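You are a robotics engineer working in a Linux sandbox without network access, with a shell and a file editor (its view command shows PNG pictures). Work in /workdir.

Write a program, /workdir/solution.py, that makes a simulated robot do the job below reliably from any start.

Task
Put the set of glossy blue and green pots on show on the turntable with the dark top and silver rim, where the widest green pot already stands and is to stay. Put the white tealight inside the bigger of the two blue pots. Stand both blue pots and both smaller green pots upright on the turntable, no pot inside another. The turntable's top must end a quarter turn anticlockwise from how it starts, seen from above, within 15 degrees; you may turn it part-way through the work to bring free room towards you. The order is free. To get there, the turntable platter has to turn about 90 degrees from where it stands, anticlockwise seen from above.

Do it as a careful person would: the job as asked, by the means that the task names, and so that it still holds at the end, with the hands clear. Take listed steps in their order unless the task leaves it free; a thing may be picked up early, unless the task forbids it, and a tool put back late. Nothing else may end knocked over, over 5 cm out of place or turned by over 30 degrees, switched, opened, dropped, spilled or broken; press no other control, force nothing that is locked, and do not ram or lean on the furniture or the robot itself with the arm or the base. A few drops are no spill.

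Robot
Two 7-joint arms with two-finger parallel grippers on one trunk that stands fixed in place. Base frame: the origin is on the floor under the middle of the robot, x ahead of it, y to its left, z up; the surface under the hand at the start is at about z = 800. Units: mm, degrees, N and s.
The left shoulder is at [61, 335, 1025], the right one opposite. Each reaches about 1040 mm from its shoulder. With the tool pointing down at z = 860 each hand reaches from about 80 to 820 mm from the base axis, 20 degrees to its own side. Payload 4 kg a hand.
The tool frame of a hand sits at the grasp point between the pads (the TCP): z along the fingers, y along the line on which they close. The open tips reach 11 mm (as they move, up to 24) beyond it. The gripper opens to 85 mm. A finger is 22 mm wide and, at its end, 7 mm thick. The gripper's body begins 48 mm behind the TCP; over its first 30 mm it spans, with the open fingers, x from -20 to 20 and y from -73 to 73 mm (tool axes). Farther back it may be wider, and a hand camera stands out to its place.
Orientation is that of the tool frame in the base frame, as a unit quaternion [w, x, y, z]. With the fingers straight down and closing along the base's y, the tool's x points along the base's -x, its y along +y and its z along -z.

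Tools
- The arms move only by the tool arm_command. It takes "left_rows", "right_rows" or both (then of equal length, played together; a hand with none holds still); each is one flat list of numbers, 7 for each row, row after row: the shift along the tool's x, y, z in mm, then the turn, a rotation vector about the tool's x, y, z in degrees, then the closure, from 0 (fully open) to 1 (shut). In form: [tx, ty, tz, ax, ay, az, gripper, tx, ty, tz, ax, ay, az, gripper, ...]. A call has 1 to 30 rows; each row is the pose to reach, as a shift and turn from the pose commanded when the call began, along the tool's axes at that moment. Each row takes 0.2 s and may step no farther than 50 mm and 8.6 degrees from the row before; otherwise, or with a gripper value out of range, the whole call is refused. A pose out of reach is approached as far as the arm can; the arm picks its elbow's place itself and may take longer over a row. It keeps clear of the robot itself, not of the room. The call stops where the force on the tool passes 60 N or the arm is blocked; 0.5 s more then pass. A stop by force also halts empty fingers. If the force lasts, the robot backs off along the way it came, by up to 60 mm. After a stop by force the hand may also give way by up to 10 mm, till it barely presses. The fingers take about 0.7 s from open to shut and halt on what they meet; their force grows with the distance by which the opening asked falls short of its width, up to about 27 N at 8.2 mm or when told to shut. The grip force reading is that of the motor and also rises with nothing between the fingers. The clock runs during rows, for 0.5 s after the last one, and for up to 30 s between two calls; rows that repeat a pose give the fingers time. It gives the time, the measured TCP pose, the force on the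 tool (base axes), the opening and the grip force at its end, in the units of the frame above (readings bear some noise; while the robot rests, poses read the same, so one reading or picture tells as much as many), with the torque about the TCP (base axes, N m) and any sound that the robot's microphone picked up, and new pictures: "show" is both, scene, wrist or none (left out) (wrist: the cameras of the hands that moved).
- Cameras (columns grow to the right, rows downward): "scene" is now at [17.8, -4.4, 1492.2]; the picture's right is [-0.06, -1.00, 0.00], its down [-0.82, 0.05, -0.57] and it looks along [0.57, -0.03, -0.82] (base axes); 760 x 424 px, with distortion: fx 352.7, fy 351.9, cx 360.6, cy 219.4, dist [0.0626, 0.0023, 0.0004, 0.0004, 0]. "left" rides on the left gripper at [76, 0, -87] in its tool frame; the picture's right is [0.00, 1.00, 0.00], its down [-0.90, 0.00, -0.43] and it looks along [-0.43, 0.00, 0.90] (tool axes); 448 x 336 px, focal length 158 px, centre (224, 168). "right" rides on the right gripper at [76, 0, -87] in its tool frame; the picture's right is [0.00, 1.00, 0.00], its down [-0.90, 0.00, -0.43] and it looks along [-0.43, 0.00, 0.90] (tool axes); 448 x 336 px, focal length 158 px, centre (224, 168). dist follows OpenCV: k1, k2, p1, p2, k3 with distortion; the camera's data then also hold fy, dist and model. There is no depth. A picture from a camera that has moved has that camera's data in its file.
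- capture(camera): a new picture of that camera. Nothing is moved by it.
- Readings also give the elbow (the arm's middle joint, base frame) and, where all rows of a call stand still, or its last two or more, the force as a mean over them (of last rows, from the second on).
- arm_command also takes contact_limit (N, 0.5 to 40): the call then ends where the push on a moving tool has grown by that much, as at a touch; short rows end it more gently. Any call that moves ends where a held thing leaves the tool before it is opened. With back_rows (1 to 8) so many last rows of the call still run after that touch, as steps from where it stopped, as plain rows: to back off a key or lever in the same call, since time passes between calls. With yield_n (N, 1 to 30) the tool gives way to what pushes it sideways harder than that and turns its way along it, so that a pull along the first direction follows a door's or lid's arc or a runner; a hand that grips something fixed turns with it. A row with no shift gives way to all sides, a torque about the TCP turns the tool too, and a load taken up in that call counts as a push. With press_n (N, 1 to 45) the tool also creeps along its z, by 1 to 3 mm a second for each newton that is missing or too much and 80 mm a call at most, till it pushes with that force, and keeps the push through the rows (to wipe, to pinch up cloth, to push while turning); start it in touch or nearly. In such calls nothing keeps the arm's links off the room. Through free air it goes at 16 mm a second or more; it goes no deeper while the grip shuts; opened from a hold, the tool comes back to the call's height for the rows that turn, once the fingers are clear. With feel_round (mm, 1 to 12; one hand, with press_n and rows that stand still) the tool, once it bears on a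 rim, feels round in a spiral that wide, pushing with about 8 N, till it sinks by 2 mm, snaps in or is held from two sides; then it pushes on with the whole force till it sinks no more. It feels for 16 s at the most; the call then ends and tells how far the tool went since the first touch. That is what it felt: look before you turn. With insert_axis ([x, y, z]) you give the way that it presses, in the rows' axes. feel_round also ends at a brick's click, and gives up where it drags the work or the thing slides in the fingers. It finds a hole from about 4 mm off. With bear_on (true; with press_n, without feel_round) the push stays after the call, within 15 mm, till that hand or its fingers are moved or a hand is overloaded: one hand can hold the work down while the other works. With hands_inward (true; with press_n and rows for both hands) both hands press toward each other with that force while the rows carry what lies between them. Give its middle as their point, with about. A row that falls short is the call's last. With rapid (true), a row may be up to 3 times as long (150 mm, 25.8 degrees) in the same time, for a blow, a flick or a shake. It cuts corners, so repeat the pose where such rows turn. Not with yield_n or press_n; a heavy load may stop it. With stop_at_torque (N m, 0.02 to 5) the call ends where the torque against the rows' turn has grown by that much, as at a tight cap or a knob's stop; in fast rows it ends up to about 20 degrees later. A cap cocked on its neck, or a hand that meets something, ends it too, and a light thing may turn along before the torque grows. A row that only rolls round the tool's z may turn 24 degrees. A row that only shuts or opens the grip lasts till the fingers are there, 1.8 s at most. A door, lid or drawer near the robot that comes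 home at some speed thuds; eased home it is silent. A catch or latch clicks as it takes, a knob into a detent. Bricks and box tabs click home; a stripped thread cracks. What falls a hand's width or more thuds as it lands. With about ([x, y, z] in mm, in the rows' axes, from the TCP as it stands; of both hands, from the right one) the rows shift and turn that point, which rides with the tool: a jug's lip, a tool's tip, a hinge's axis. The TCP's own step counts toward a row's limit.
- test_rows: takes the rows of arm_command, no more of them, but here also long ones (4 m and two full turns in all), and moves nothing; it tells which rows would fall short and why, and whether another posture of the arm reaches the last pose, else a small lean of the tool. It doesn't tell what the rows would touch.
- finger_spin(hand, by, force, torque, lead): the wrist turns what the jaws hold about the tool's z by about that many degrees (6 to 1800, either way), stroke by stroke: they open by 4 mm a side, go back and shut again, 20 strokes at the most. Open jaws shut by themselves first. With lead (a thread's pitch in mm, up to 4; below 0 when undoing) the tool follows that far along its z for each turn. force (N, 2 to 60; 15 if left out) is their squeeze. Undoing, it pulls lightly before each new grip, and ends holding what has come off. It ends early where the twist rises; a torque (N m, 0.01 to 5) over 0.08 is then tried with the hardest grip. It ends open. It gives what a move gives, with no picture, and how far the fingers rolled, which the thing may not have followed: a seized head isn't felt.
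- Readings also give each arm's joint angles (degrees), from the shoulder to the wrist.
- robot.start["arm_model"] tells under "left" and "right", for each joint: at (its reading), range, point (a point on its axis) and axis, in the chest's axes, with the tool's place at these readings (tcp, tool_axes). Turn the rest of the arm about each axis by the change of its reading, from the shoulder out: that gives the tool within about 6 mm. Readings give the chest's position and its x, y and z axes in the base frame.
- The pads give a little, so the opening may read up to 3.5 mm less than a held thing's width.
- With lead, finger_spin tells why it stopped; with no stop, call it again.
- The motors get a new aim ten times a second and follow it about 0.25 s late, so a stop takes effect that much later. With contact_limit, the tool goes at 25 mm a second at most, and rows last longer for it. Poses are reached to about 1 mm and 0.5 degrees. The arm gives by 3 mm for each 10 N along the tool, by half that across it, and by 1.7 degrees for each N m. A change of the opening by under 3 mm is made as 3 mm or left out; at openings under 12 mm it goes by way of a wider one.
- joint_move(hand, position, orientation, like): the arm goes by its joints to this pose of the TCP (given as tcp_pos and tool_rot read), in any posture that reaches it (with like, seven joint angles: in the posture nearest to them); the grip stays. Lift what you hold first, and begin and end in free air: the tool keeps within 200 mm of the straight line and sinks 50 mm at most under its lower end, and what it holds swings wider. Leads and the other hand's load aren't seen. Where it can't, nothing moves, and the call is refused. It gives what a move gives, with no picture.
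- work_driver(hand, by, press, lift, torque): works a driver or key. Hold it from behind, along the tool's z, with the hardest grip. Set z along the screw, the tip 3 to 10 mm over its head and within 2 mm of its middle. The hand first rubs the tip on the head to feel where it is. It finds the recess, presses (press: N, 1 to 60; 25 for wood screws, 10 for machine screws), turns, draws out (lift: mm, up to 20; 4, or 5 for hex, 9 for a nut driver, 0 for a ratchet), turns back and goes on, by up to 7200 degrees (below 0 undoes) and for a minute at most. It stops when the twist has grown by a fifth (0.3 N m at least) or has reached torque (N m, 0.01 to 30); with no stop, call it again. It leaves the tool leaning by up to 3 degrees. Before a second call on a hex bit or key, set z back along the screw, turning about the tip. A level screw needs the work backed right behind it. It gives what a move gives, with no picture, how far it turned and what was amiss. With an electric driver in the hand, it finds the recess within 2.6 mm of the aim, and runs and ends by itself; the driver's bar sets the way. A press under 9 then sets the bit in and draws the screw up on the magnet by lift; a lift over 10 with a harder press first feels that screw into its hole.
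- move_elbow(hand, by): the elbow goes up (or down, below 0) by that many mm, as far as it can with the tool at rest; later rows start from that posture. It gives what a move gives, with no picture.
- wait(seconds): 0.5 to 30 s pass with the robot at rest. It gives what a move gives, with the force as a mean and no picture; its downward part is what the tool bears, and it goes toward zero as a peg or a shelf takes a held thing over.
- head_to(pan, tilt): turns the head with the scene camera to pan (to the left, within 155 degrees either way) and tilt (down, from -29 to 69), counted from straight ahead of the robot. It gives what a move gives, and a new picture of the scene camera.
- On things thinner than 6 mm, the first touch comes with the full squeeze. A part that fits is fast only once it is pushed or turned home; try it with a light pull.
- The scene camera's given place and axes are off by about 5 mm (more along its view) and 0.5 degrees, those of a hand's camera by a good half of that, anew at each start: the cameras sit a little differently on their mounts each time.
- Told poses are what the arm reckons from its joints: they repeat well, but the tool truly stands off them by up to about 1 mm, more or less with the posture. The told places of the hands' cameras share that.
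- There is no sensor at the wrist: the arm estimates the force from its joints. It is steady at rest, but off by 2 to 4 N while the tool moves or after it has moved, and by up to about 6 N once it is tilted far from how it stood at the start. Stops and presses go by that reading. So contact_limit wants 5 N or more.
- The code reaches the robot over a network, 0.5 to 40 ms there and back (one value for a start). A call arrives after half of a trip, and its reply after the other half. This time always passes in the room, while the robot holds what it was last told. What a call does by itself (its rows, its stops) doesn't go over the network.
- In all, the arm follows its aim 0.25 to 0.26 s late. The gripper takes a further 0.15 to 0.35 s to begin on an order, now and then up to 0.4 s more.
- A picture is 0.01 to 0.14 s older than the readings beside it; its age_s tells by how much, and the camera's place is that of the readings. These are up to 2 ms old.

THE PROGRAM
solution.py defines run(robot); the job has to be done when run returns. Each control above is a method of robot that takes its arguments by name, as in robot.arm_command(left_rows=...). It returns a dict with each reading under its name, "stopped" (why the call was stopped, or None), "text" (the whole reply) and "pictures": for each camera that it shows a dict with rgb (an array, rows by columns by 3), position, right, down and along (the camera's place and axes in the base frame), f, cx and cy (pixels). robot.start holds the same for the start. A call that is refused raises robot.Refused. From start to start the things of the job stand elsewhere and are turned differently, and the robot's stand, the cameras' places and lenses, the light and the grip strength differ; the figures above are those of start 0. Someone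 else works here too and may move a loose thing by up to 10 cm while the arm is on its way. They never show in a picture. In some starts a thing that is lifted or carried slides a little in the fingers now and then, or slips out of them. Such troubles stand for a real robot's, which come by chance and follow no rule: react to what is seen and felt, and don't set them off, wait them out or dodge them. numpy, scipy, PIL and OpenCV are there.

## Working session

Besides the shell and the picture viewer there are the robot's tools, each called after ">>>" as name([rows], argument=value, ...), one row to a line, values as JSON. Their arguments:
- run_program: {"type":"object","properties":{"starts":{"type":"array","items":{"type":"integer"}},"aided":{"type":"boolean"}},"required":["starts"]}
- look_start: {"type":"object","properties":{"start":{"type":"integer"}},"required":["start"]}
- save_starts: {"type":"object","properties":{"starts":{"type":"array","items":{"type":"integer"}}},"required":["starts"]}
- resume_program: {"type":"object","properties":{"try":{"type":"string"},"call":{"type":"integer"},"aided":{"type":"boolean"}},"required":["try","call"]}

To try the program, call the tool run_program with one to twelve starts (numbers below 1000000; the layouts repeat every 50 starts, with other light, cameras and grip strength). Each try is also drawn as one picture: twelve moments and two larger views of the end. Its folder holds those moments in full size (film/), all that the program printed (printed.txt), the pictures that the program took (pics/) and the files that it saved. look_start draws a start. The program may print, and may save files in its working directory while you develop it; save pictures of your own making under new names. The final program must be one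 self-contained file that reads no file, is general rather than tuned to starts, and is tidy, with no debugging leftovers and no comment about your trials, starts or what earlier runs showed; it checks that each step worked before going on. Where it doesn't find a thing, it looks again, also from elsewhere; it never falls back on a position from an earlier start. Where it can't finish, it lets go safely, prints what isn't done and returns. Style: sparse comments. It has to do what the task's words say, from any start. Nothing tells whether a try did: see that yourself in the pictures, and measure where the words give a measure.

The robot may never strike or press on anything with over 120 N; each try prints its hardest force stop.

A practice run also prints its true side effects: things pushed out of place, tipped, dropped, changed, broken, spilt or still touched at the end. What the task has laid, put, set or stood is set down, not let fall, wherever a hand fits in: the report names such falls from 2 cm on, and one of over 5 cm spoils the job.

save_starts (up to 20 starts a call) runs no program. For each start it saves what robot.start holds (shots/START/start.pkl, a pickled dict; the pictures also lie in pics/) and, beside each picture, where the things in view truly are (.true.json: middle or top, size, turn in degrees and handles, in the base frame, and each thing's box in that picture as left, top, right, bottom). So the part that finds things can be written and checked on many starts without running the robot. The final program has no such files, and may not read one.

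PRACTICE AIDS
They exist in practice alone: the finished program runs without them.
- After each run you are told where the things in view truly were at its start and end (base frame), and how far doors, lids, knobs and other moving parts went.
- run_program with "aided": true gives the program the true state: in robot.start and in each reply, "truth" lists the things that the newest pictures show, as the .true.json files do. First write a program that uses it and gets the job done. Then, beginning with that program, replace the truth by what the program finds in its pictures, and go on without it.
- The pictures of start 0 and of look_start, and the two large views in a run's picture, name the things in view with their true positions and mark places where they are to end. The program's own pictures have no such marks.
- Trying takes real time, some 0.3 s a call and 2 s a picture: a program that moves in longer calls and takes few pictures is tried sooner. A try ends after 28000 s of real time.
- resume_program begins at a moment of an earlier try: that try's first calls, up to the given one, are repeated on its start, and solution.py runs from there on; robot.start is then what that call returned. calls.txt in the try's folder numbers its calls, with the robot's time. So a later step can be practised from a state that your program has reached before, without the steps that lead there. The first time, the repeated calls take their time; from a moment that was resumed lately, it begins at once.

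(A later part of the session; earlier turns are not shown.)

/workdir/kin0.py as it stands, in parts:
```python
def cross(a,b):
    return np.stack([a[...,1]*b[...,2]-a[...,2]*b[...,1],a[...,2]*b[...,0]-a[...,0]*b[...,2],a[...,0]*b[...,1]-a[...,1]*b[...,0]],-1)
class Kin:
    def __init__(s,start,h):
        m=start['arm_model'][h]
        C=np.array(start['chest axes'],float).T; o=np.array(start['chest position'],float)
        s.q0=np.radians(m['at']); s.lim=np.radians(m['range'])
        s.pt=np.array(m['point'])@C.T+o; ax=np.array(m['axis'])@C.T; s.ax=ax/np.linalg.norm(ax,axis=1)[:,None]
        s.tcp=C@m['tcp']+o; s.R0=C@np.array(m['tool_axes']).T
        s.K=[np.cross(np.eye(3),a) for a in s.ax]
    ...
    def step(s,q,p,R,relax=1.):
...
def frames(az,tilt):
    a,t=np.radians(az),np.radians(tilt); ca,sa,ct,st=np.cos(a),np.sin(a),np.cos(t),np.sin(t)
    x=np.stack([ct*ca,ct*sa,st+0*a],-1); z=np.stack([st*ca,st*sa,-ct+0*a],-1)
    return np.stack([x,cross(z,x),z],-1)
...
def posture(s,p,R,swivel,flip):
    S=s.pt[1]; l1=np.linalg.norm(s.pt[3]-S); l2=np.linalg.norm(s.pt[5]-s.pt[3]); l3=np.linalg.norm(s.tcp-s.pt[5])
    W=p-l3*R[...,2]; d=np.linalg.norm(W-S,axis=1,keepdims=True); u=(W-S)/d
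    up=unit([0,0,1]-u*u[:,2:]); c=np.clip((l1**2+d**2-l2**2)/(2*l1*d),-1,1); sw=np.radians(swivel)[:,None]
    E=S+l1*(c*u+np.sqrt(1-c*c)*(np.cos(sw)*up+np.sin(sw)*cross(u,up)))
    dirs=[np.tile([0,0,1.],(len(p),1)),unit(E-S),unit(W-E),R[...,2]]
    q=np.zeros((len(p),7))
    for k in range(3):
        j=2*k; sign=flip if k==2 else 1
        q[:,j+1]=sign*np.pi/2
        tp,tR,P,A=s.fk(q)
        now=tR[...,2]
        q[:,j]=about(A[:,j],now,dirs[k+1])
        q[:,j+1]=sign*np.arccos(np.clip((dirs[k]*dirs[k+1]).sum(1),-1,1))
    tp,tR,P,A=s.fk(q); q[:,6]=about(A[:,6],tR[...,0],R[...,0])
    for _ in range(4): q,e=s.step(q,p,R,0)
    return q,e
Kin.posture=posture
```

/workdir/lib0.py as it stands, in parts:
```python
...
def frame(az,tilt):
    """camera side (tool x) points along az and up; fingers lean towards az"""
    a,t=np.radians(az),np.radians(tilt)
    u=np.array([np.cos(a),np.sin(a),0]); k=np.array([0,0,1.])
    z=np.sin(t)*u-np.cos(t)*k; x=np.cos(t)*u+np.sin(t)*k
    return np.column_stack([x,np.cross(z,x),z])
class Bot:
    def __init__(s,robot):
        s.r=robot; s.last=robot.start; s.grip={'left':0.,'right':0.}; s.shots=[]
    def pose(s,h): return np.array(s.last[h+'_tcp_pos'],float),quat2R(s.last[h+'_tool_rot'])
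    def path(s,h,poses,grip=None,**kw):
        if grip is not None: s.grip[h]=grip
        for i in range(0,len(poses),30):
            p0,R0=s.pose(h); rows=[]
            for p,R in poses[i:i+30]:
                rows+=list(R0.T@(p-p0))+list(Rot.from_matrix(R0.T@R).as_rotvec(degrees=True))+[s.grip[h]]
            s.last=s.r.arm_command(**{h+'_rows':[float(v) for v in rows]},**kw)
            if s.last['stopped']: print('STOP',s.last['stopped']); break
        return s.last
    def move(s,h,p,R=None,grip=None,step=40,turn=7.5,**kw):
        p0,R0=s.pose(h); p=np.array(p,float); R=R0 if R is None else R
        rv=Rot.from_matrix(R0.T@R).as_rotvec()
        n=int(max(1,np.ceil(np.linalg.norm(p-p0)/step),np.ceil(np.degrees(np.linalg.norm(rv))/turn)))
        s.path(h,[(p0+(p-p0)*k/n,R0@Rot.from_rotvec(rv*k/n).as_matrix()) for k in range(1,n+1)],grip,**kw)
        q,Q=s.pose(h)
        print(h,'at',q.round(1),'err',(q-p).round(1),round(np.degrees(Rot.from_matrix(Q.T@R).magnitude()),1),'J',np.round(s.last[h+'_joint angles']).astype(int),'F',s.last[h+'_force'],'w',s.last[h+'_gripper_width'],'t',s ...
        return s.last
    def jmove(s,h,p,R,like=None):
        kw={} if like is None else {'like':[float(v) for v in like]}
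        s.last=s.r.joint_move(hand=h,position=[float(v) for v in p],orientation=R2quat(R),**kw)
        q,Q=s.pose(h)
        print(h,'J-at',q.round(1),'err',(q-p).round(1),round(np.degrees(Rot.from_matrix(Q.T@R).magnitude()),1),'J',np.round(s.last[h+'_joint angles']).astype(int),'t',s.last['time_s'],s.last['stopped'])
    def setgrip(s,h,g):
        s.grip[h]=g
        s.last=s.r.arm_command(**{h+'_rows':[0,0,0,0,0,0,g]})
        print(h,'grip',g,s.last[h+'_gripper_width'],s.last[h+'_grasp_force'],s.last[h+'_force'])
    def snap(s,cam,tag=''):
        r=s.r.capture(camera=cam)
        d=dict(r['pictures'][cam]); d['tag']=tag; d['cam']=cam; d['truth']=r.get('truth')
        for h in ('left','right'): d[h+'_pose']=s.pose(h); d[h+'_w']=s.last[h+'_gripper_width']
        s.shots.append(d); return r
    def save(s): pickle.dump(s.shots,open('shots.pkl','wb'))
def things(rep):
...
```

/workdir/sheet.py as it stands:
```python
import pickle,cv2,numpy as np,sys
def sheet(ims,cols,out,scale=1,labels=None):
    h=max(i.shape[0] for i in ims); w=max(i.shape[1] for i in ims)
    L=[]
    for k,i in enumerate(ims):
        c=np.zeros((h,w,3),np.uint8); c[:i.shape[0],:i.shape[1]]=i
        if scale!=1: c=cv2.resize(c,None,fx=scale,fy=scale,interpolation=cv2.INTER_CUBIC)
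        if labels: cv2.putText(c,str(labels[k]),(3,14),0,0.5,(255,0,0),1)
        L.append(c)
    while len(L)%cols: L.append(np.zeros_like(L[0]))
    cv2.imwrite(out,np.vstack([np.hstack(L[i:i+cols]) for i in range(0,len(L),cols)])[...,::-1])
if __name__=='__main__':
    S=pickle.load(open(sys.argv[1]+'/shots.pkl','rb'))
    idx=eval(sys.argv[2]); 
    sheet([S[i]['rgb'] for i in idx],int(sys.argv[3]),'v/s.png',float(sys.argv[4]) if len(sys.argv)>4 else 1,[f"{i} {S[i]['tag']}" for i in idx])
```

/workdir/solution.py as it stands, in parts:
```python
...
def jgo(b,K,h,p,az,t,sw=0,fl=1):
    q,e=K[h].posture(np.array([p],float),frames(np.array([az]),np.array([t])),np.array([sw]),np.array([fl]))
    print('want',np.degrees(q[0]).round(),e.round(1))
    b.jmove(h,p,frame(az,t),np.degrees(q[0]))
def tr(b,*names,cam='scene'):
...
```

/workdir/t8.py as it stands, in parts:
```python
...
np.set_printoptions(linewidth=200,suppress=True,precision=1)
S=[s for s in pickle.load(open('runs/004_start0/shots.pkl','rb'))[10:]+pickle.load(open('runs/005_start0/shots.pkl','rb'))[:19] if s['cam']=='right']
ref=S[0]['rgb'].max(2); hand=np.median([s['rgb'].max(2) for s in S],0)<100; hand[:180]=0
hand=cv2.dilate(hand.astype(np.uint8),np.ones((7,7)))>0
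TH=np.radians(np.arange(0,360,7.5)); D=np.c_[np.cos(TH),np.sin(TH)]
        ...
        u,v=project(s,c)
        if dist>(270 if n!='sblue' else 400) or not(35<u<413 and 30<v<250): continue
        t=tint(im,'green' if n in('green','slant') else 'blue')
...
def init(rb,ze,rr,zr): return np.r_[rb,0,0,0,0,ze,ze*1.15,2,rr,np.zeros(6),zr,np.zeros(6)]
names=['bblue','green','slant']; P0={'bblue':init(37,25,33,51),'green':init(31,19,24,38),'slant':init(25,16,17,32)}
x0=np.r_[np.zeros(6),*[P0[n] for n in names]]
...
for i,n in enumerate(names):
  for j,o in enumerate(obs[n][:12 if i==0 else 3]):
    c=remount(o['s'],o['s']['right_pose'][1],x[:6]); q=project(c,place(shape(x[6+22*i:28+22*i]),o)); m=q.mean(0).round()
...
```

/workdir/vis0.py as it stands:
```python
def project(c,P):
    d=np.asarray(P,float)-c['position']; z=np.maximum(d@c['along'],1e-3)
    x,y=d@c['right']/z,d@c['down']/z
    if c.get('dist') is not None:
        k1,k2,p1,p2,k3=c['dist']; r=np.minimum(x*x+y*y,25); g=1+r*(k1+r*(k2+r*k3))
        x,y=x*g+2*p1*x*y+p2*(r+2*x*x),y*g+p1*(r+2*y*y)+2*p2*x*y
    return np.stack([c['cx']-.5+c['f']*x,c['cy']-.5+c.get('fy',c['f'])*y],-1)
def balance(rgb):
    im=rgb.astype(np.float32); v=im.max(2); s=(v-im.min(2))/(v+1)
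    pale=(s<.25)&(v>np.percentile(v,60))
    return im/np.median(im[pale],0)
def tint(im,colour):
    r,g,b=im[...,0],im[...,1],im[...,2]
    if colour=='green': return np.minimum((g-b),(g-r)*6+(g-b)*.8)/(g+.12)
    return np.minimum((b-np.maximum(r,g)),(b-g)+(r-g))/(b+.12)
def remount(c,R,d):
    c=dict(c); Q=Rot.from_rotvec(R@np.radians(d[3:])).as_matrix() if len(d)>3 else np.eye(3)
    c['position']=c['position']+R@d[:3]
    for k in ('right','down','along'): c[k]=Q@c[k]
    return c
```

View /workdir/v/s.png

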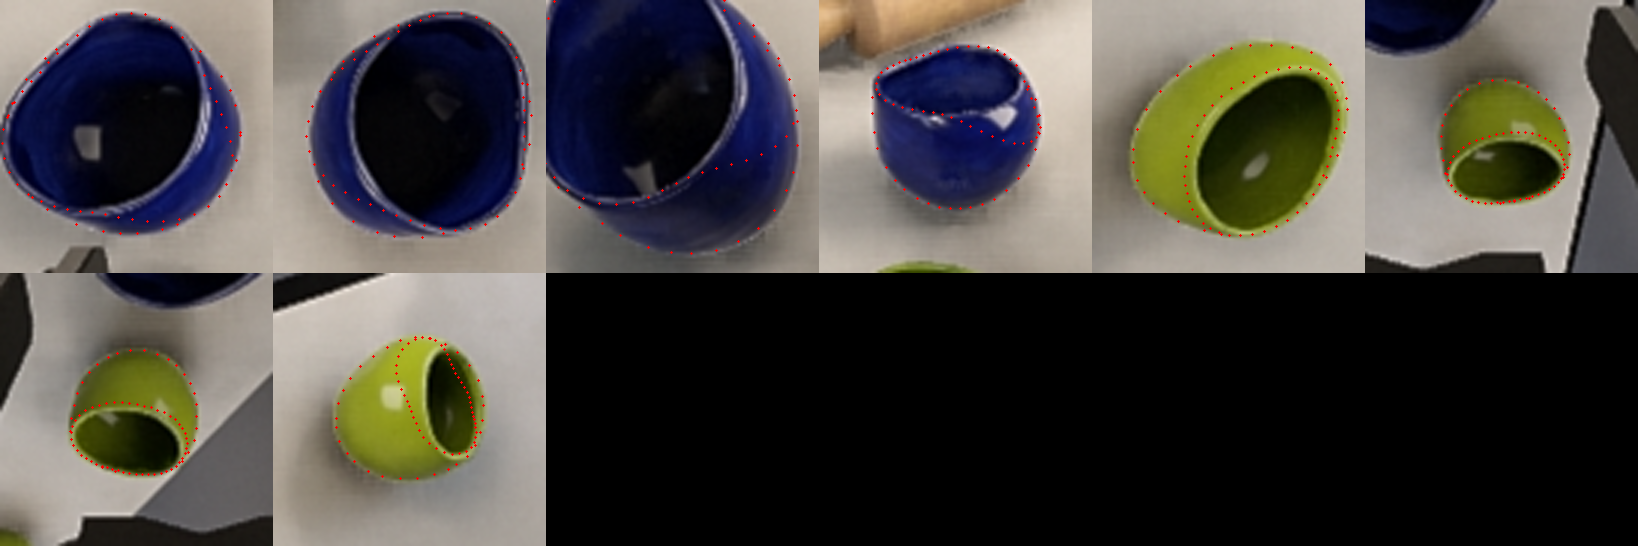

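```bash
cd /workdir; python3 - <<'E'
s=open('lib0.py').read()
s=s.replace("s.shots=[]\n","s.shots=[]; s.aim={h:s.pose(h) for h in s.grip}\n")
s=s.replace("p0,R0=s.pose(h); rows=[]","p0,R0=s.aim[h]; rows=[]")
s=s.replace("            if s.last['stopped']: print('STOP',s.last['stopped']); break","""            s.aim[h]=(p,R); q,Q=s.pose(h)
            if s.last['stopped'] or np.linalg.norm(q-p)>4 or Rot.from_matrix(Q.T@R).magnitude()>.04: s.aim[h]=(q,Q)
            if s.last['stopped']: print('STOP',s.last['stopped']); break""")
s=s.replace("p0,R0=s.pose(h); p=np.array(p,float)","p0,R0=s.aim[h]; p=np.array(p,float)")
s=s.replace("        q,Q=s.pose(h)\n        print(h,'J-at'","        q,Q=s.pose(h); s.aim[h]=(np.array(p,float),R)\n        print(h,'J-at'")
open('lib0.py','w').write(s)
E
cat > e3.py <<'E'
def jgo(b,K,h,p,az,t,sw=0,fl=1):
    q,e=K[h].posture(np.array([p],float),frames(np.array([az]),np.array([t])),np.array([sw]),np.array([fl]))
    b.jmove(h,p,frame(az,t),np.degrees(q[0]))
def tr(b,*names,cam='scene'):
    T=things(b.snap(cam,'tr'))
    for n in names: print('   TRUE',n,[v for k,v in T.get(n,{}).items() if k in('centre','yaw','tilt','foot_top_z','now')])
    return T
def run(robot):
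    b=Bot(robot); K={h:Kin(robot.start,h) for h in ('left','right')}
    T=things(robot.start); h='right'
    try:
        jgo(b,K,'left',[300,600,1150],90,0)
        for n in ('bblue','green','slant','sblue'):
            c=np.array(T[n]['centre']); base=np.degrees(np.arctan2(c[1]+335,c[0]-61))
            b.move(h,b.pose(h)[0]*[1,1,0]+[0,0,1020]); jgo(b,K,h,[c[0],c[1],1020],base+120,0)
            b.move(h,[c[0],c[1],900])
            c=np.array(things(b.snap(h))[n]['centre'])
            for az,t in ((120,0),(90,40),(60,10),(20,0),(-20,5),(-60,15),(-90,35),(-120,0),(-140,25),(-110,60)) if n=='bblue' else ((100,0),(70,60),(20,15),(-30,0),(-70,65),(-100,10)):
                if n=='sblue': az=az*.6; t=max(t,25)
                R=frame(base+az,t); p=c-R[:,2]*(75 if n=='bblue' else 65)+[0,0,t/5]
                b.move(h,p,R); b.snap(h,f'{n} {az} {t}')
        print('=====')
        b.move(h,b.pose(h)[0]*[1,1,0]+[0,0,1020])
        T=tr(b,'tea','bblue'); c=np.array(T['tea']['centre'])
        az=(T['bblue']['yaw']+130+90+90)%180-90
        jgo(b,K,h,[c[0],c[1],1020],az,0)
        b.move(h,[c[0],c[1],880],frame(az,0),grip=0.3); c=np.array(tr(b,'tea',cam=h)['tea']['centre'])
        b.move(h,[c[0],c[1],831],frame(az,0),step=15)
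        b.setgrip(h,1)
        b.move(h,[c[0],c[1],905],frame(az,0),step=15); tr(b,'tea',cam=h)
        c=np.array(T['bblue']['centre'])
        b.move(h,[c[0],c[1],895],frame(az,0),step=25); c=np.array(tr(b,'bblue',cam=h)['bblue']['centre'])
        b.move(h,[c[0],c[1],890],frame(az,0),step=25)
        for z in (872,862,855,848,843,838,834):
            r=b.move(h,[c[0],c[1],z],frame(az,0),step=2,contact_limit=6); tr(b,'tea','bblue',cam=h)
            if r['stopped']: break
        w=b.last['right_gripper_width']
        for dw in (3.5,7):
            b.setgrip(h,0.55-(w+dw-38)/84.4); tr(b,'tea','bblue',cam=h)
        b.move(h,[c[0],c[1],900],frame(az,0),step=5); T=tr(b,'tea','bblue',cam=h)
        b.move(h,[c[0],c[1],1020],frame(az,0),grip=0)
        c=np.array(T['bblue']['centre']); R=frame(-75,45); g=c-5*R[:,2]
        jgo(b,K,h,(g-70*R[:,2])*[1,1,0]+[0,0,1020],-75,45,-20)
        b.move(h,g-70*R[:,2],R); tr(b,'bblue',cam=h)
        b.move(h,g,R,step=10,contact_limit=8); tr(b,'bblue',cam=h)
        b.setgrip(h,1); tr(b,'bblue',cam=h)
        b.move(h,g+[0,0,80],R,step=12); tr(b,'bblue','tea',cam=h)
        tt=np.array(things(robot.start)['tt']['pivot'])
        b.move(h,[560,-150,1000],frame(-30,45),step=25,turn=5)
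        R=frame(18,45); s=tt+[8,-88,27]-5*R[:,2]
        b.move(h,[680,-140,1000],R,step=25,turn=5); tr(b,'bblue','tea','wide',cam=h)
        b.move(h,s+[0,0,20],R,step=25); tr(b,'bblue','tea',cam=h)
        b.move(h,s-[0,0,10],R,step=1.5,contact_limit=6); tr(b,'bblue','tea','tt',cam=h)
        b.setgrip(h,0); tr(b,'bblue','tea','tt',cam=h)
        b.move(h,s-80*R[:,2],R,step=15); tr(b,'bblue','tea','tt','wide',cam=h)
        b.move(h,tt+[-260,-50,120],frame(10,70)); b.snap(h,'tt')
        def pinch(a,r):
            a=np.radians(a); u=np.array([np.cos(a),np.sin(a),0]); z=-u; y=np.array([0,0,1.])
            return tt+r*u-[0,0,6],np.column_stack([np.cross(y,z),y,z])
        p,R=pinch(160,230); b.move(h,p+[0,0,100],R); b.move(h,p,R,grip=.4); b.snap(h,'rim')
        b.move(h,*pinch(160,148),step=8,contact_limit=6); b.snap(h,'rim')
        b.setgrip(h,1); tr(b,'tt','wide','bblue')
        for a0 in (160,175,190):
            b.path(h,[pinch(a,148) for a in np.linspace(a0,a0+15,9)[1:]]); print(b.last['right_force'],b.last['right_moment']); tr(b,'tt','wide','bblue')
        b.setgrip(h,.4); b.move(h,*pinch(205,220),step=15); tr(b,'tt','wide','bblue')
        robot.wait(seconds=3); tr(b,'tt')
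    finally: b.save()
E
cat lib0.py kin0.py e3.py > solution.py
```

```text
(no output)
```

>>> run_program(starts=[11], aided=true)

```text
start 11: the program crashed; ended at 11 s after 3 calls; force stops 0; side effects: none; picture: runs/006_start11/film.png
truly, at the start (base frame, mm): tealight middle [358.0, -381.0, 808.0], turned 52.0 degrees; large round pot middle [306.0, -191.0, 827.0], turned 83.0 degrees; top of the turntable top [880.0, 0.0, 925.0], turned -90.0 degrees; small round pot middle [464.0, -77.0, 821.0], turned 57.0 degrees; small round pot middle [294.0, 278.0, 821.0], turned -31.0 degrees; turntable platter middle [880.0, 0.0, 919.0], turned to -0.0 degrees (shut 0.0, open 90.0); slant-mouthed pot middle [403.0, 17.0, 818.0], turned -170.0 degrees; wooden rib middle [533.0, 222.0, 803.0], turned -20.0 degrees; rolling pin middle [535.0, -340.0, 828.0], turned -90.0 degrees; cordless drill middle [608.0, 399.0, 893.0], turned 10.0 degrees; drill clutch ring middle [663.0, 408.0, 958.0], turned to 320.4 degrees (shut 0.0, open 320.0); drill chuck with its bit middle [700.0, 415.0, 958.0], turned to 0.0 degrees (shut 0.0, open 90.0); cut-out clay disc middle [630.0, -330.0, 809.0], turned -90.0 degrees; cut-out clay disc middle [650.0, -310.0, 809.0], turned -90.0 degrees; scrap dish middle [650.0, -330.0, 818.0], turned -90.0 degrees; cut-out clay disc middle [650.0, -350.0, 809.0], turned -90.0 degrees
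truly, at the end (base frame, mm): tealight middle [358.0, -381.0, 808.0], turned 52.0 degrees; large round pot middle [306.0, -191.0, 827.0], turned 83.0 degrees; top of the turntable top [880.0, 0.0, 925.0], turned -90.0 degrees; small round pot middle [464.0, -77.0, 821.0], turned 57.0 degrees; small round pot middle [294.0, 278.0, 821.0], turned -31.0 degrees; turntable platter middle [880.0, 0.0, 919.0], turned to -0.0 degrees (shut 0.0, open 90.0); slant-mouthed pot middle [403.0, 17.0, 818.0], turned -170.0 degrees; rolling pin middle [535.0, -340.0, 828.0], turned -90.0 degrees; cut-out clay disc middle [630.0, -330.0, 809.0], turned -90.0 degrees; cut-out clay disc middle [650.0, -310.0, 809.0], turned -90.0 degrees; scrap dish middle [650.0, -330.0, 818.0], turned -90.0 degrees; water bowl middle [370.0, 680.0, 831.0], turned -90.0 degrees; cut-out clay disc middle [650.0, -350.0, 809.0], turned -90.0 degrees; cut-out clay disc middle [670.0, -330.0, 809.0], turned -90.0 degrees; wheel speed dial middle [520.0, 622.0, 854.0], turned to 0.0 degrees (shut 0.0, open 240.0); sponge middle [320.0, 840.0, 816.0]
truly, parts that move: turntable platter turns from 0 (shut) to 90 (open) degrees: -0 at the start, -0 to -0 on the way, -0 at the end; drill clutch ring turns from 0 (shut) to 320 (open) degrees: 320.4 at the start, 320.4 to 320.4 on the way, 320.4 at the end; drill chuck with its bit turns from 0 (shut) to 90 (open) degrees: 0 at the start, 0 to 0 on the way, 0 at the end; wheel speed dial turns from 0 (shut) to 240 (open) degrees: 0 at the start, 0 to 0 on the way, 0 at the end; wheel direction switch slides from 0 (shut) to 12 (open) mm: -0 at the start, -0 to -0 on the way, -0 at the end; wheel power switch slides from 0 (shut) to 12 (open) mm: -0 at the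 start, -0 to -0 on the way, -0 at the end
left J-at [ 300.1  600.  1150.5] err [0.1 0.  0.5] 0.2 J [-44   6   5  80   0  93 -41] t 10.1 None
right at [ 417.8 -189.6 1020.4] err [-0.6 -0.3  0.4] 0.1 J [-12  17 -43  96  12  72 146] F [0.2, 0.7, 0.6] w 85.3 t 11.4
Traceback (most recent call last):
  File "solution.py", line 135, in run
    b.move(h,b.pose(h)[0]*[1,1,0]+[0,0,1020]); jgo(b,K,h,[c[0],c[1],1020],base+120,0)
                                               ~~~^^^^^^^^^^^^^^^^^^^^^^^^^^^^^^^^^^^
  File "solution.py", line 123, in jgo
    b.jmove(h,p,frame(az,t),np.degrees(q[0]))
    ~~~~~~~^^^^^^^^^^^^^^^^^^^^^^^^^^^^^^^^^^
  File "solution.py", line 38, in jmove
    s.last=s.r.joint_move(hand=h,position=[float(v) for v in p],orientation=R2quat(R),**kw)
           ~~~~~~~~~~~~~~^^^^^^^^^^^^^^^^^^^^^^^^^^^^^^^^^^^^^^^^^^^^^^^^^^^^^^^^^^^^^^^^^^
Refused: it found no way there; nothing moved
```

```bash
cd /workdir; python3 - <<'E'
s=open('kin0.py').read()
s=s.replace("    for _ in range(4): q,e=s.step(q,p,R,0)\n    return q,e\nKin","""    back=np.abs(q[:,2])>np.radians(100)
    q[back,0]-=np.pi*np.sign(q[back,0]); q[back,2]-=np.pi*np.sign(q[back,2]); q[back,1]*=-1
    for _ in range(4): q,e=s.step(q,p,R,0)
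    return q,e\nKin""")
open('kin0.py','w').write(s)
s=open('e3.py').read()
s=s.replace("    b.jmove(h,p,frame(az,t),np.degrees(q[0]))","""    print('want',np.degrees(q[0]).round(),e.round(1))
    b.jmove(h,p,frame(az,t),np.degrees(q[0]))""")
open('e3.py','w').write(s)
E
cat lib0.py kin0.py e3.py > solution.py
```

```text
(no output)
```

>>> run_program(starts=[11], aided=true)

```text
start 11: the program crashed; ended at 130 s after 75 calls; force stops 0; side effects: none; picture: runs/007_start11/film.png
truly, at the start (base frame, mm): tealight middle [358.0, -381.0, 808.0], turned 52.0 degrees; large round pot middle [306.0, -191.0, 827.0], turned 83.0 degrees; top of the turntable top [880.0, 0.0, 925.0], turned -90.0 degrees; small round pot middle [464.0, -77.0, 821.0], turned 57.0 degrees; small round pot middle [294.0, 278.0, 821.0], turned -31.0 degrees; turntable platter middle [880.0, 0.0, 919.0], turned to -0.0 degrees (shut 0.0, open 90.0); slant-mouthed pot middle [403.0, 17.0, 818.0], turned -170.0 degrees; wooden rib middle [533.0, 222.0, 803.0], turned -20.0 degrees; rolling pin middle [535.0, -340.0, 828.0], turned -90.0 degrees; cordless drill middle [608.0, 399.0, 893.0], turned 10.0 degrees; drill clutch ring middle [663.0, 408.0, 958.0], turned to 320.4 degrees (shut 0.0, open 320.0); drill chuck with its bit middle [700.0, 415.0, 958.0], turned to 0.0 degrees (shut 0.0, open 90.0); cut-out clay disc middle [630.0, -330.0, 809.0], turned -90.0 degrees; cut-out clay disc middle [650.0, -310.0, 809.0], turned -90.0 degrees; scrap dish middle [650.0, -330.0, 818.0], turned -90.0 degrees; cut-out clay disc middle [650.0, -350.0, 809.0], turned -90.0 degrees
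truly, at the end (base frame, mm): large round pot middle [333.0, -285.0, 827.0], turned 84.0 degrees; top of the turntable top [880.0, 0.0, 925.0], turned -90.0 degrees; small round pot middle [464.0, -77.0, 821.0], turned 57.0 degrees; small round pot middle [294.0, 278.0, 821.0], turned -31.0 degrees; turntable platter middle [880.0, 0.0, 919.0], turned to -0.0 degrees (shut 0.0, open 90.0); slant-mouthed pot middle [403.0, 17.0, 818.0], turned -170.0 degrees; water bowl middle [370.0, 680.0, 831.0], turned -90.0 degrees; wooden rib middle [533.0, 222.0, 803.0], turned -20.0 degrees; wheel speed dial middle [520.0, 622.0, 854.0], turned to 0.0 degrees (shut 0.0, open 240.0); cordless drill middle [608.0, 399.0, 893.0], turned 10.0 degrees; drill clutch ring middle [663.0, 408.0, 958.0], turned to 320.4 degrees (shut 0.0, open 320.0)
truly, parts that move: turntable platter turns from 0 (shut) to 90 (open) degrees: -0 at the start, -0 to -0 on the way, -0 at the end; drill clutch ring turns from 0 (shut) to 320 (open) degrees: 320.4 at the start, 320.4 to 320.4 on the way, 320.4 at the end; drill chuck with its bit turns from 0 (shut) to 90 (open) degrees: 0 at the start, 0 to 0 on the way, 0 at the end; wheel speed dial turns from 0 (shut) to 240 (open) degrees: 0 at the start, 0 to 0 on the way, 0 at the end; wheel direction switch slides from 0 (shut) to 12 (open) mm: -0 at the start, -0 to -0 on the way, -0 at the end; wheel power switch slides from 0 (shut) to 12 (open) mm: -0 at the start, -0 to -0 on the way, -0 at the end
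F [1.1, -1.8, 0.0] w 85.3 t 80.2
right at [402.6  17.1 882.4] err [-0.4  0.1 -0.6] 0.2 J [ 47  33   3  92  -2  54 102] F [0.6, 0.8, 0.0] w 85.3 t 81.3
right at [426.8 -33.1 862.2] err [-0.7  0.6 -0.3] 0.4 J [ -5  53 -18  98 -48  63 143] F [1.9, 0.9, 1.7] w 85.3 t 83.7
right at [395.7   1.4 883.7] err [-0.4 -0.3 -0.1] 0.3 J [ 62  27  30 111 -36  37  57] F [2.6, 0.9, 1.0] w 85.3 t 86.2
right at [402.5  16.5 882.9] err [-0.5 -0.5 -0.1] 0.2 J [ 75  40  49  94 -34  62  -1] F [1.3, -0.1, 0.4] w 85.3 t 88.1
right at [349.7  41.3 858. ] err [ 0.4  0.2 -0.5] 0.4 J [  93   55   11   98   55   70 -150] F [0.5, -0.1, -1.4] w 85.3 t 94.7
right at [396.8  26.2 884.3] err [0.4 0.  0.3] 0.3 J [  49   36   -6   89   15   59 -116] F [1.2, 0.4, 0.2] w 85.3 t 97.0
right at [ 397.2   25.7 1019.9] err [ 0.4 -0.5 -0.1] 0.2 J [  49   28   -6   75   12   80 -111] F [1.3, -0.1, -1.1] w 85.3 t 98.4
want [ 69.  55.  -0.  24.   0. 101. 120.] [0.]
right J-at [ 295.1  277.7 1019.6] err [ 1.1 -0.3 -0.4] 0.3 J [ 68  55  -2  23   2 102 120] t 110.7 None
right at [293.9 278.1 900.2] err [-0.1  0.1  0.2] 0.2 J [ 68  55  -2  46   1  79 120] F [0.3, 0.7, 1.5] w 85.3 t 111.8
right at [311.6 256.4 884.9] err [ 0.2 -0.3 -0. ] 0.3 J [ 54  48  -3  70 -26  58  86] F [0.8, 1.5, 1.2] w 85.3 t 114.2
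right at [314.4 225.4 866.4] err [ 0.1 -0.1  0.9] 0.2 J [ 14  60 -45 102 -65  22 138] F [3.9, 0.4, 3.2] w 85.3 t 115.9
right at [290.1 250.4 885.8] err [ 0.3 -0.5  0.9] 0.4 J [ 83  39  29  93 -47  36  53] F [2.8, 1.2, 1.5] w 85.3 t 118.3
right at [277.2 256.1 884.8] err [ 0.4 -0.5 -0.1] 0.2 J [ 97  41  37  92 -29  32   1] F [2.6, 0.0, 0.6] w 85.3 t 120.7
right at [241.7 251.4 861.6] err [0.1 0.3 0.1] 0.2 J [  79   58  -30  103  107   82 -150] F [2.7, -0.6, -0.4] w 85.3 t 127.0
right at [266.9 273.6 884.9] err [ 0. -0. -0.] 0.2 J [  61   56  -49   69   66   77 -106] F [2.3, -0.1, 0.2] w 85.3 t 128.7
=====
right at [ 267.1  272.9 1019.9] err [ 0.2 -0.7 -0.1] 0.2 J [ 63  49 -51  56  61  90 -94] F [3.1, 0.3, -2.3] w 85.3 t 130.1
   TRUE tea []
   TRUE bblue [[333.0, -285.0, 827.0], 84.0, 0, [800.0, 854.0]]
Traceback (most recent call last):
  File "solution.py", line 147, in run
    T=tr(b,'tea','bblue'); c=np.array(T['tea']['centre'])
                                      ~^^^^^^^
KeyError: 'tea'
```

```bash
cd /workdir; tail -3 runs/007_start11/calls.txt | cut -c1-150; python3 - <<'E'
s=open('e3.py').read()
a=s.index("        jgo(b,K,'left'"); b=s.index("        print('=====')")
s=s[:a]+s[b:]
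s=s.replace("b=Bot(robot); K={h:Kin(robot.start,h) for h in ('left','right')}\n    T=things(robot.start); h='right'","b=Bot(robot); st=pickle.load(open('/workdir/shots/11/start.pkl','rb')); K={h:Kin(st,h) for h in ('left','right')}\n    h='right'")
s=s.replace("c=np.array(T['tea']['centre'])\n        az","c=np.array([358.,-381,808])\n        az")
s=s.replace("tt=np.array(things(robot.start)['tt']['pivot'])","tt=np.array([880,0,925.])")
import pickle
st=pickle.load(open('shots/11/start.pkl','rb'))
s=s.replace("pickle.load(open('/workdir/shots/11/start.pkl','rb'))",repr({k:st[k] for k in('arm_model','chest axes','chest position')}))
open('e4.py','w').write(s)
s=open('t8.py').read()
s=s.replace("S=[s for s in pickle.load(open('runs/004_start0/shots.pkl','rb'))[10:]+pickle.load(open('runs/005_start0/shots.pkl','rb'))[:19] if s['cam']=='right']","S=[s for s in pickle.load(open('runs/007_start11/shots.pkl','rb')) if s['cam']=='right']")
s=s.replace("hand=np.median([s['rgb'].max(2) for s in S],0)<100","hand=np.percentile([s['rgb'].max(2) for s in S],85,axis=0)<140").replace("np.ones((7,7)))>0","np.ones((3,3)))>0")
s=s.replace("names=['bblue','green','slant']; P0={","names=['bblue','green','slant','sblue']; P0={'sblue':init(27,20,17,38),").replace("init(37,25,33,51)","np.r_[init(37,25,32,51)[:11],-.6,-3.3,0,0,init(37,25,32,51)[15:]]").replace("(270 if n!='sblue' else 400)","230")
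s=s.replace("[:12 if i==0 else 3]","[:9 if i==0 else 3]")
open('t8.py','w').write(s)
E
cat lib0.py kin0.py e4.py > solution.py; python3 t8.py
```

```text
73 128.7 s capture
74 130.1 s arm_command
75 130.1 s capture
{'bblue': 6, 'green': 8, 'slant': 9, 'sblue': 7}
665.5375870661272 [-3.1 -1.1  1.8 -0.1 -0.2 -0.3]
762.8077735911806 [-3.5 -0.8  1.6  0.  -0.  -0.2]
735.1083641891602 [-3.3 -0.8  1.6  0.  -0.1 -0.2]
734.8991847961087 [-3.3 -0.8  1.6  0.  -0.1 -0.3]
735.4091124110124 [-3.2 -0.8  1.6  0.  -0.1 -0.2]
735.4318909923865 [-3.3 -0.8  1.6  0.  -0.1 -0.2]
bblue [35.7 -0.8  0.7 -1.2  0.8 22.6 29.8  3.4 31.6  4.6  2.6 -1.4 -2.2  0.1 -2.1 51.7 -1.1  1.6  0.3 -1.3 -0.2  0.4] [-35.3 -36.2   0. ] [35.8 37.6 55.3]
green [30.3  0.3  1.4 -0.2 -0.4 18.7 20.2  3.1 24.6  0.7  1.   2.  -0.8  1.4 -0.3 38.6  0.4 -0.3  0.4  1.3 -1.2  1. ] [-29.8 -29.1   0. ] [30.3 31.9 41.7]
slant [24.8  1.1  0.5 -0.  -0.2 12.9 13.6  2.4 21.2 -0.2 -1.1  1.1 -0.1 -0.4 -0.1 24.  -5.8 -3.3 -2.6 -3.5  0.6  0.1] [-23.7 -24.3   0. ] [25.9 25.3 30. ]
sblue [26.1 -1.4 -0.9  0.4  1.7 21.1 31.1  3.4 19.7 -2.5  1.4  0.4  0.9  0.2  2.9 38.6  0.2 -1.6  0.7  1.   1.  -3.1] [-28.3 -27.    0. ] [25.2 24.9 43.9]
rim r [35.  33.1 32.2 32.9 34.8 36.8 37.6 36.8 34.3 31.  28.1 26.2 25.5 25.6 25.8 25.9 26.  26.7 28.4 31.1 34.2 36.7 37.7 36.9]
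rim z [50.8 50.9 51.  51.2 51.4 51.8 52.6 53.5 54.5 55.1 55.2 54.5 53.3 51.8 50.4 49.6 49.4 49.7 50.3 50.7 51.  51.  50.9 50.8]
```

>>> resume_program(try="runs/007_start11", call=74, aided=true)

```text
start 11: the program ran to its end; ended at 208 s after 63 calls; force stops 0; side effects: none; picture: runs/008_start11/film.png
truly, at the start (base frame, mm): tealight middle [358.0, -381.0, 808.0], turned 52.0 degrees; large round pot middle [306.0, -191.0, 827.0], turned 83.0 degrees; top of the turntable top [880.0, 0.0, 925.0], turned -90.0 degrees; small round pot middle [464.0, -77.0, 821.0], turned 57.0 degrees; small round pot middle [294.0, 278.0, 821.0], turned -31.0 degrees; turntable platter middle [880.0, 0.0, 919.0], turned to -0.0 degrees (shut 0.0, open 90.0); slant-mouthed pot middle [403.0, 17.0, 818.0], turned -170.0 degrees; wooden rib middle [533.0, 222.0, 803.0], turned -20.0 degrees; rolling pin middle [535.0, -340.0, 828.0], turned -90.0 degrees; cordless drill middle [608.0, 399.0, 893.0], turned 10.0 degrees; drill clutch ring middle [663.0, 408.0, 958.0], turned to 320.4 degrees (shut 0.0, open 320.0); drill chuck with its bit middle [700.0, 415.0, 958.0], turned to 0.0 degrees (shut 0.0, open 90.0); cut-out clay disc middle [630.0, -330.0, 809.0], turned -90.0 degrees; cut-out clay disc middle [650.0, -310.0, 809.0], turned -90.0 degrees; scrap dish middle [650.0, -330.0, 818.0], turned -90.0 degrees; cut-out clay disc middle [650.0, -350.0, 809.0], turned -90.0 degrees
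truly, at the end (base frame, mm): large round pot middle [931.0, -70.0, 952.0], turned -152.0 degrees; top of the turntable top [878.0, 2.0, 925.0], turned -59.0 degrees; small round pot middle [464.0, -77.0, 821.0], turned 57.0 degrees; small round pot middle [294.0, 278.0, 821.0], turned -31.0 degrees; turntable platter middle [878.0, 2.0, 919.0], turned to 29.3 degrees (shut 0.0, open 90.0); slant-mouthed pot middle [403.0, 17.0, 818.0], turned -170.0 degrees; turntable base middle [878.0, 2.0, 851.0], turned -89.0 degrees; cut-out clay disc middle [650.0, -310.0, 809.0], turned -90.0 degrees; cut-out clay disc middle [670.0, -330.0, 809.0], turned -90.0 degrees; scrap dish middle [650.0, -330.0, 818.0], turned -90.0 degrees; cut-out clay disc middle [630.0, -330.0, 809.0], turned -90.0 degrees; cut-out clay disc middle [650.0, -350.0, 809.0], turned -90.0 degrees; wide round pot middle [924.0, 67.0, 952.0], turned -67.0 degrees; rolling pin middle [535.0, -340.0, 828.0], turned -90.0 degrees; water bowl middle [370.0, 680.0, 831.0], turned -90.0 degrees; wooden rib middle [533.0, 222.0, 803.0], turned -20.0 degrees
truly, parts that move: turntable platter turns from 0 (shut) to 90 (open) degrees: -0 at the start, -0 to 29.8 on the way, 29.3 at the end; drill clutch ring turns from 0 (shut) to 320 (open) degrees: 320.4 at the start, 320.4 to 320.4 on the way, 320.4 at the end; drill chuck with its bit turns from 0 (shut) to 90 (open) degrees: 0 at the start, 0 to 0 on the way, 0 at the end; wheel speed dial turns from 0 (shut) to 240 (open) degrees: 0 at the start, 0 to 0 on the way, 0 at the end; wheel direction switch slides from 0 (shut) to 12 (open) mm: -0 at the start, -0 to -0 on the way, -0 at the end; wheel power switch slides from 0 (shut) to 12 (open) mm: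 -0 at the start, -0 to -0 on the way, -0 at the end
[[889.0, -90.0, 952.0], 177.0, 0, [925.0, 979.0]]
   TRUE tea [[889.0, -89.0, 938.0], 147.0, 0, [929.0, 946.0]]
   TRUE tt [[880.0, 0.0, 919.0], 0.1]
right grip 0 85.3 0.1 [2.4, 0.4, -0.5]
   TRUE bblue [[889.0, -90.0, 952.0], 177.0, 0, [925.0, 979.0]]
   TRUE tea [[889.0, -89.0, 938.0], 147.0, 0, [929.0, 946.0]]
   TRUE tt [[880.0, 0.0, 919.0], 0.2]
right at [ 830.5 -106.1 1011.2] err [-0.3  0.5 -0.9] 0.2 J [  5  45 -22  66  28  28 -16] F [2.5, 0.1, -0.7] w 85.3 t 182.6
   TRUE bblue [[889.0, -90.0, 952.0], 177.0, 0, [925.0, 979.0]]
   TRUE tea [[889.0, -89.0, 938.0], 147.0, 0, [929.0, 946.0]]
   TRUE tt [[880.0, 0.0, 919.0], 0.2]
   TRUE wide [[953.0, 33.0, 952.0], -98.0, 0, [925.0, 979.0]]
right at [ 619.7  -49.7 1043.8] err [-0.3  0.3 -1.2] 0.2 J [ 84  38  65 122  -1 -25 -36] F [4.1, 1.0, 0.2] w 85.3 t 185.6
right at [ 663.7   79.6 1019.3] err [-0.2  0.9  0.3] 0.3 J [ 89  84  81  72  16  38 -10] F [1.5, -1.0, -0.5] w 85.3 t 189.5
right at [663.4  79.1 919.5] err [-0.5  0.4  0.5] 0.2 J [ 89  94  79  70  14  40 -18] F [3.6, -0.1, -0.8] w 51.1 t 190.6
right at [740.3  51.2 919.5] err [-0.6  0.6  0.5] 0.3 J [ 79  94  80  64  15  36 -18] F [1.5, 1.8, -0.7] w 51.1 t 194.4
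right grip 1 11.5 25.9 [1.0, 0.6, -1.2]
   TRUE tt [[880.0, 0.0, 919.0], 0.1]
   TRUE wide [[953.0, 33.0, 952.0], -98.0, 0, [925.0, 979.0]]
   TRUE bblue [[889.0, -90.0, 952.0], 177.0, 0, [925.0, 979.0]]
[3.4, 0.5, 0.6] [0.02, 0.14, -0.25]
   TRUE tt [[880.0, 0.0, 919.0], 13.9]
   TRUE wide [[943.0, 49.0, 952.0], -84.0, 0, [925.0, 979.0]]
   TRUE bblue [[910.0, -85.0, 952.0], -169.0, 0, [925.0, 979.0]]
[0.9, 2.5, 1.6] [0.02, 0.08, -0.46]
   TRUE tt [[880.0, 0.0, 919.0], 29.8]
   TRUE wide [[927.0, 64.0, 952.0], -68.0, 0, [925.0, 979.0]]
   TRUE bblue [[932.0, -74.0, 952.0], -153.0, 0, [925.0, 979.0]]
STOP stopped in row 5 (right hand): the arm was blocked (forearm on something outside); the commanded pose is now the measured one
[-0.6, -0.1, -1.0] [0.03, 0.12, -0.04]
   TRUE tt [[878.0, 2.0, 919.0], 29.3]
   TRUE wide [[924.0, 67.0, 952.0], -67.0, 0, [925.0, 979.0]]
   TRUE bblue [[931.0, -70.0, 952.0], -152.0, 0, [925.0, 979.0]]
right grip 0.4 51.1 0.1 [1.9, -0.8, -1.8]
right at [681.1 -93.9 918.4] err [ 0.5 -0.9 -0.6] 0.7 J [ 68 109  87 123 -15 -79  -8] F [4.4, 1.7, -0.4] w 51.1 t 204.6
   TRUE tt [[878.0, 2.0, 919.0], 29.3]
   TRUE wide [[924.0, 67.0, 952.0], -67.0, 0, [925.0, 979.0]]
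   TRUE bblue [[931.0, -70.0, 952.0], -152.0, 0, [925.0, 979.0]]
   TRUE tt [[878.0, 2.0, 919.0], 29.3]
```

View /workdir/v/s.png

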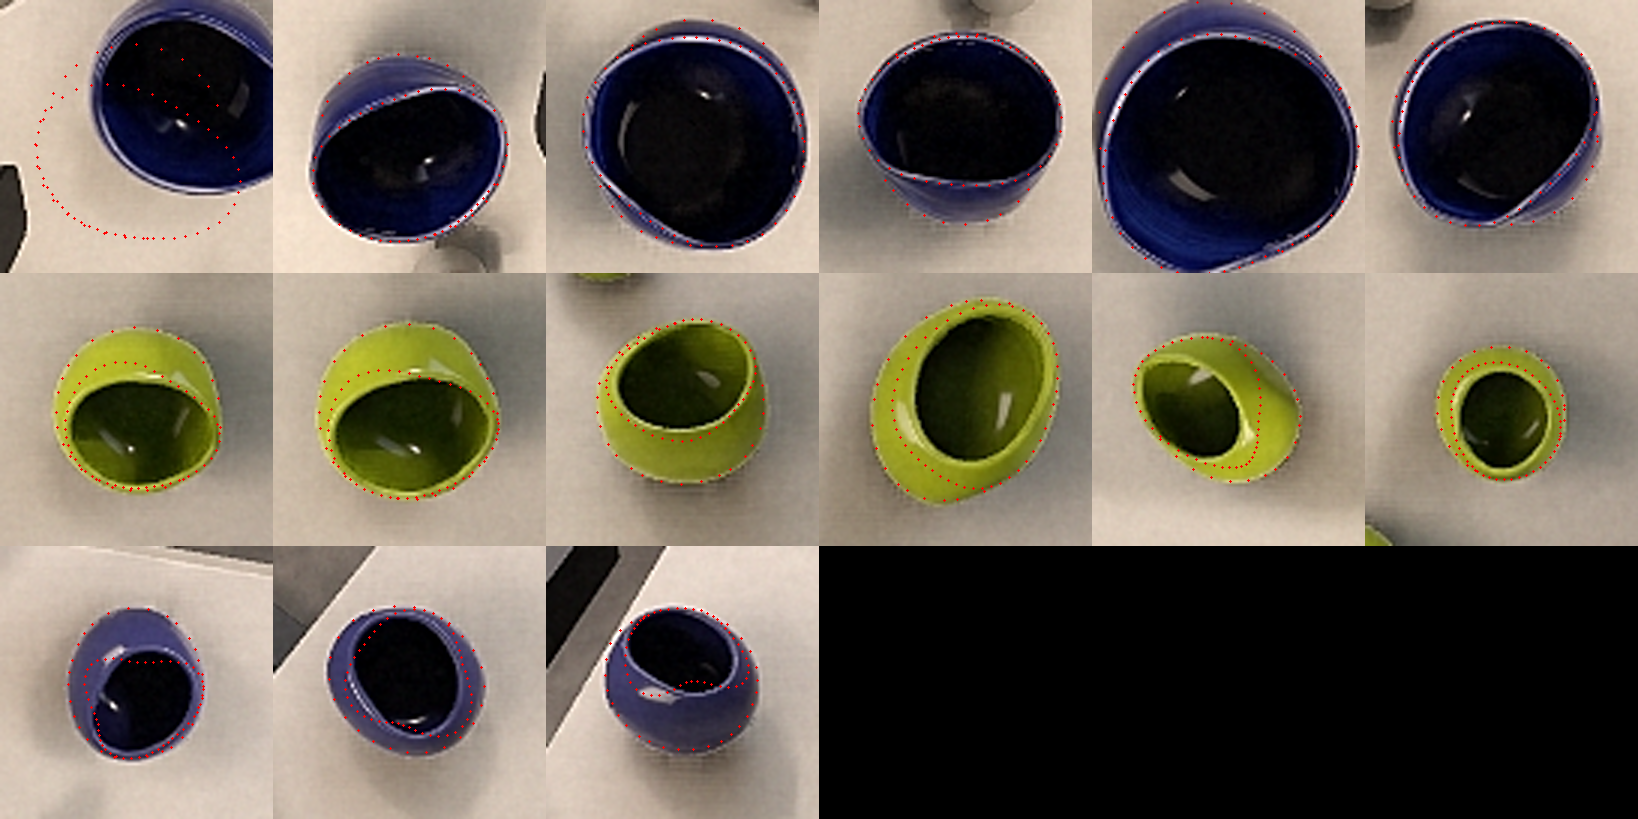

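```bash
cd /workdir; sed -n 3,62p runs/008_start11/printed.txt | sed -e 's/ J \[[^]]*\]//' -e 's/right at//' -e 's/err \[[^]]*\]//' -e 's/   TRUE //' -e 's/\.0\b//g' | awk '/^(tea|bblue|tt|wide)/{printf " | %s",$0;next}{printf "\n%s",$0}' | cut -c1-220; python3 - <<'E'
import pickle
S=pickle.load(open('/workdir/runs/008_start11/shots.pkl','rb'))
print([(i,s['cam'][0],s['tag'],int(s['right_pose'][0][2])) for i,s in enumerate(S)])
E
```

```text
 | tea [[358, -381, 808], 52, 0, [800, 817]] | bblue [[333, -285, 827], 84, 0, [800, 854]]
want [ -9.   1.   1. 110.  -0.  68. -46.] [0.]
right J-at [ 358.6 -381.9 1020.1]  0.1 t 134.7 None
 [ 358.4 -381.7  880. ]  0.1 F [2.1, 1.4, 0.9] w 59 t 136.2 | tea [[358, -381, 808], 52, 0, [800, 817]]
 [ 358.7 -381.3  830.6]  0.1 F [1.4, 1, 2.3] w 59 t 137.5
right grip 1 37.4 25.8 [1.6, 1.7, 2.8]
 [ 358.3 -381.   905.4]  0.1 F [0.9, 0, -1.3] w 37.4 t 140.8 | tea [[358, -381, 883], 52, 0, [874, 891]]
 [ 333.  -285.5  894.9]  0.1 F [1.1, -0.9, 1.3] w 37.4 t 142.2 | bblue [[333, -285, 827], 84, 0, [800, 854]]
 [ 333.2 -285.4  889.4]  0.1 F [0.8, 0.5, 0.9] w 37.4 t 142.9
 [ 333.5 -285.1  871.6]  0.1 F [1.6, 1.1, 1] w 37.4 t 145.3 | tea [[333, -285, 850], 52, 0, [841, 858]] | bblue [[332, -286, 827], 85, 0, [800, 854]]
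STOP stopped in row 4 (right hand): the force on the tool changed by as much as was asked; the commanded pose now lies on the row's line, as far along as the tool got
 [ 334.1 -285.2  869.5]  0.1 F [1.6, 1.4, 2.5] w 37.4 t 146.6 | tea [[334, -285, 847], 52, 0, [839, 856]] | bblue [[332, -286, 827], 85, 0, [800, 854]]
right grip 0.5156398104265404 40.7 0.1 [1.5, 1.3, 2.7] | tea [[333, -287, 813], 52, 0, [804, 822]] | bblue [[333, -287, 827], 83, 0, [800, 854]]
right grip 0.4741706161137441 44.3 0 [1.6, 2.4, 2.8] | tea [[334, -288, 813], 54, 0, [804, 821]] | bblue [[334, -288, 827], 85, 0, [800, 854]]
 [ 332.3 -285.5  900. ]  0.1 F [1.1, 0.9, -1.1] w 44.6 t 151 | tea [[333, -290, 813], 54, 0, [804, 821]] | bblue [[332, -289, 827], 84, 0, [800, 854]]
 [ 332.1 -284.8 1019.8]  0.3 F [-0.5, -0.6, -1.2] w 85 t 152.2
want [  95.   20.   51.  113.   24.   79. -128.] [0.]
right J-at [ 319.1 -238.1 1019.6]  0.1 t 156.8 None
 [ 318.1 -237.8  880.3]  0.1 F [0.1, -1.5, -2] w 85 t 158.9 | bblue [[332, -289, 827], 84, 0, [800, 854]]
 [ 331.2 -285.4  831.1]  0.2 F [-0.3, 1.6, 0.2] w 85 t 162.2 | bblue [[332, -289, 827], 84, 0, [800, 854]]
right grip 1 76.3 25.9 [0.1, 1.7, 0.5] | bblue [[332, -289, 827], 84, 0, [800, 854]]
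 [ 331.4 -285.3  911.6]  0.2 F [-1.6, 2, -0.9] w 76.3 t 166 | bblue [[333, -289, 907], 84, 0, [880, 934]] | tea [[333, -289, 893], 54, 0, [885, 902]]
 [ 559.9 -149.7 1000.3]  0.3 F [-0.6, 0, -2] w 76.3 t 168.9
 [ 680.2 -140.3 1000.5]  0.2 F [2.4, 2.2, -1.9] w 76.3 t 171.6 | bblue [[684, -140, 996], 177, 0, [969, 1024]] | tea [[684, -139, 982], 147, 0, [974, 991]] | wide [[953, 33, 952], -98, 0, [925, 979]]
 [884.8 -90.1 976.3]  0.2 F [1.3, 1.1, -3.1] w 76.3 t 174.7 | bblue [[889, -90, 972], 177, 0, [945, 999]] | tea [[889, -89, 958], 147, 0, [950, 967]]
STOP stopped in row 18 (right hand): the force on the tool changed by as much as was asked; the commanded pose now lies on the row's line, as far along as the tool got
 [884.9 -89.8 955.9]  0.2 F [1.5, -0.3, -0.3] w 76.3 t 178.9 | bblue [[889, -90, 952], 177, 0, [925, 979]] | tea [[889, -89, 938], 147, 0, [929, 946]] | tt [[880, 0, 919], 0.1]
right grip 0 85.3 0.1 [2.4, 0.4, -0.5] | bblue [[889, -90, 952], 177, 0, [925, 979]] | tea [[889, -89, 938], 147, 0, [929, 946]] | tt [[880, 0, 919], 0.2]
 [ 830.5 -106.1 1011.2]  0.2 F [2.5, 0.1, -0.7] w 85.3 t 182.6 | bblue [[889, -90, 952], 177, 0, [925, 979]]
[(0, 's', 'tr', 1019), (1, 'r', 'tr', 880), (2, 'r', 'tr', 905), (3, 'r', 'tr', 894), (4, 'r', 'tr', 871), (5, 'r', 'tr', 869), (6, 'r', 'tr', 869), (7, 'r', 'tr', 869), (8, 'r', 'tr', 900), (9, 'r', 'tr', 880), (10, 'r', 'tr', 831), (11, 'r', 'tr', 831), (12, 'r', 'tr', 911), (13, 'r', 'tr', 1000), (14, 'r', 'tr', 976), (15, 'r', 'tr', 955), (16, 'r', 'tr', 955), (17, 'r', 'tr', 1011), (18, 'r', 'tt', 1043), (19, 'r', 'rim', 919), (20, 'r', 'rim', 919), (21, 's', 'tr', 919), (22, 's', 'tr', 919), (23, 's', 'tr', 919), (24, 's', 'tr', 919), (25, 's', 'tr', 918), (26, 's', 'tr', 918)]
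```

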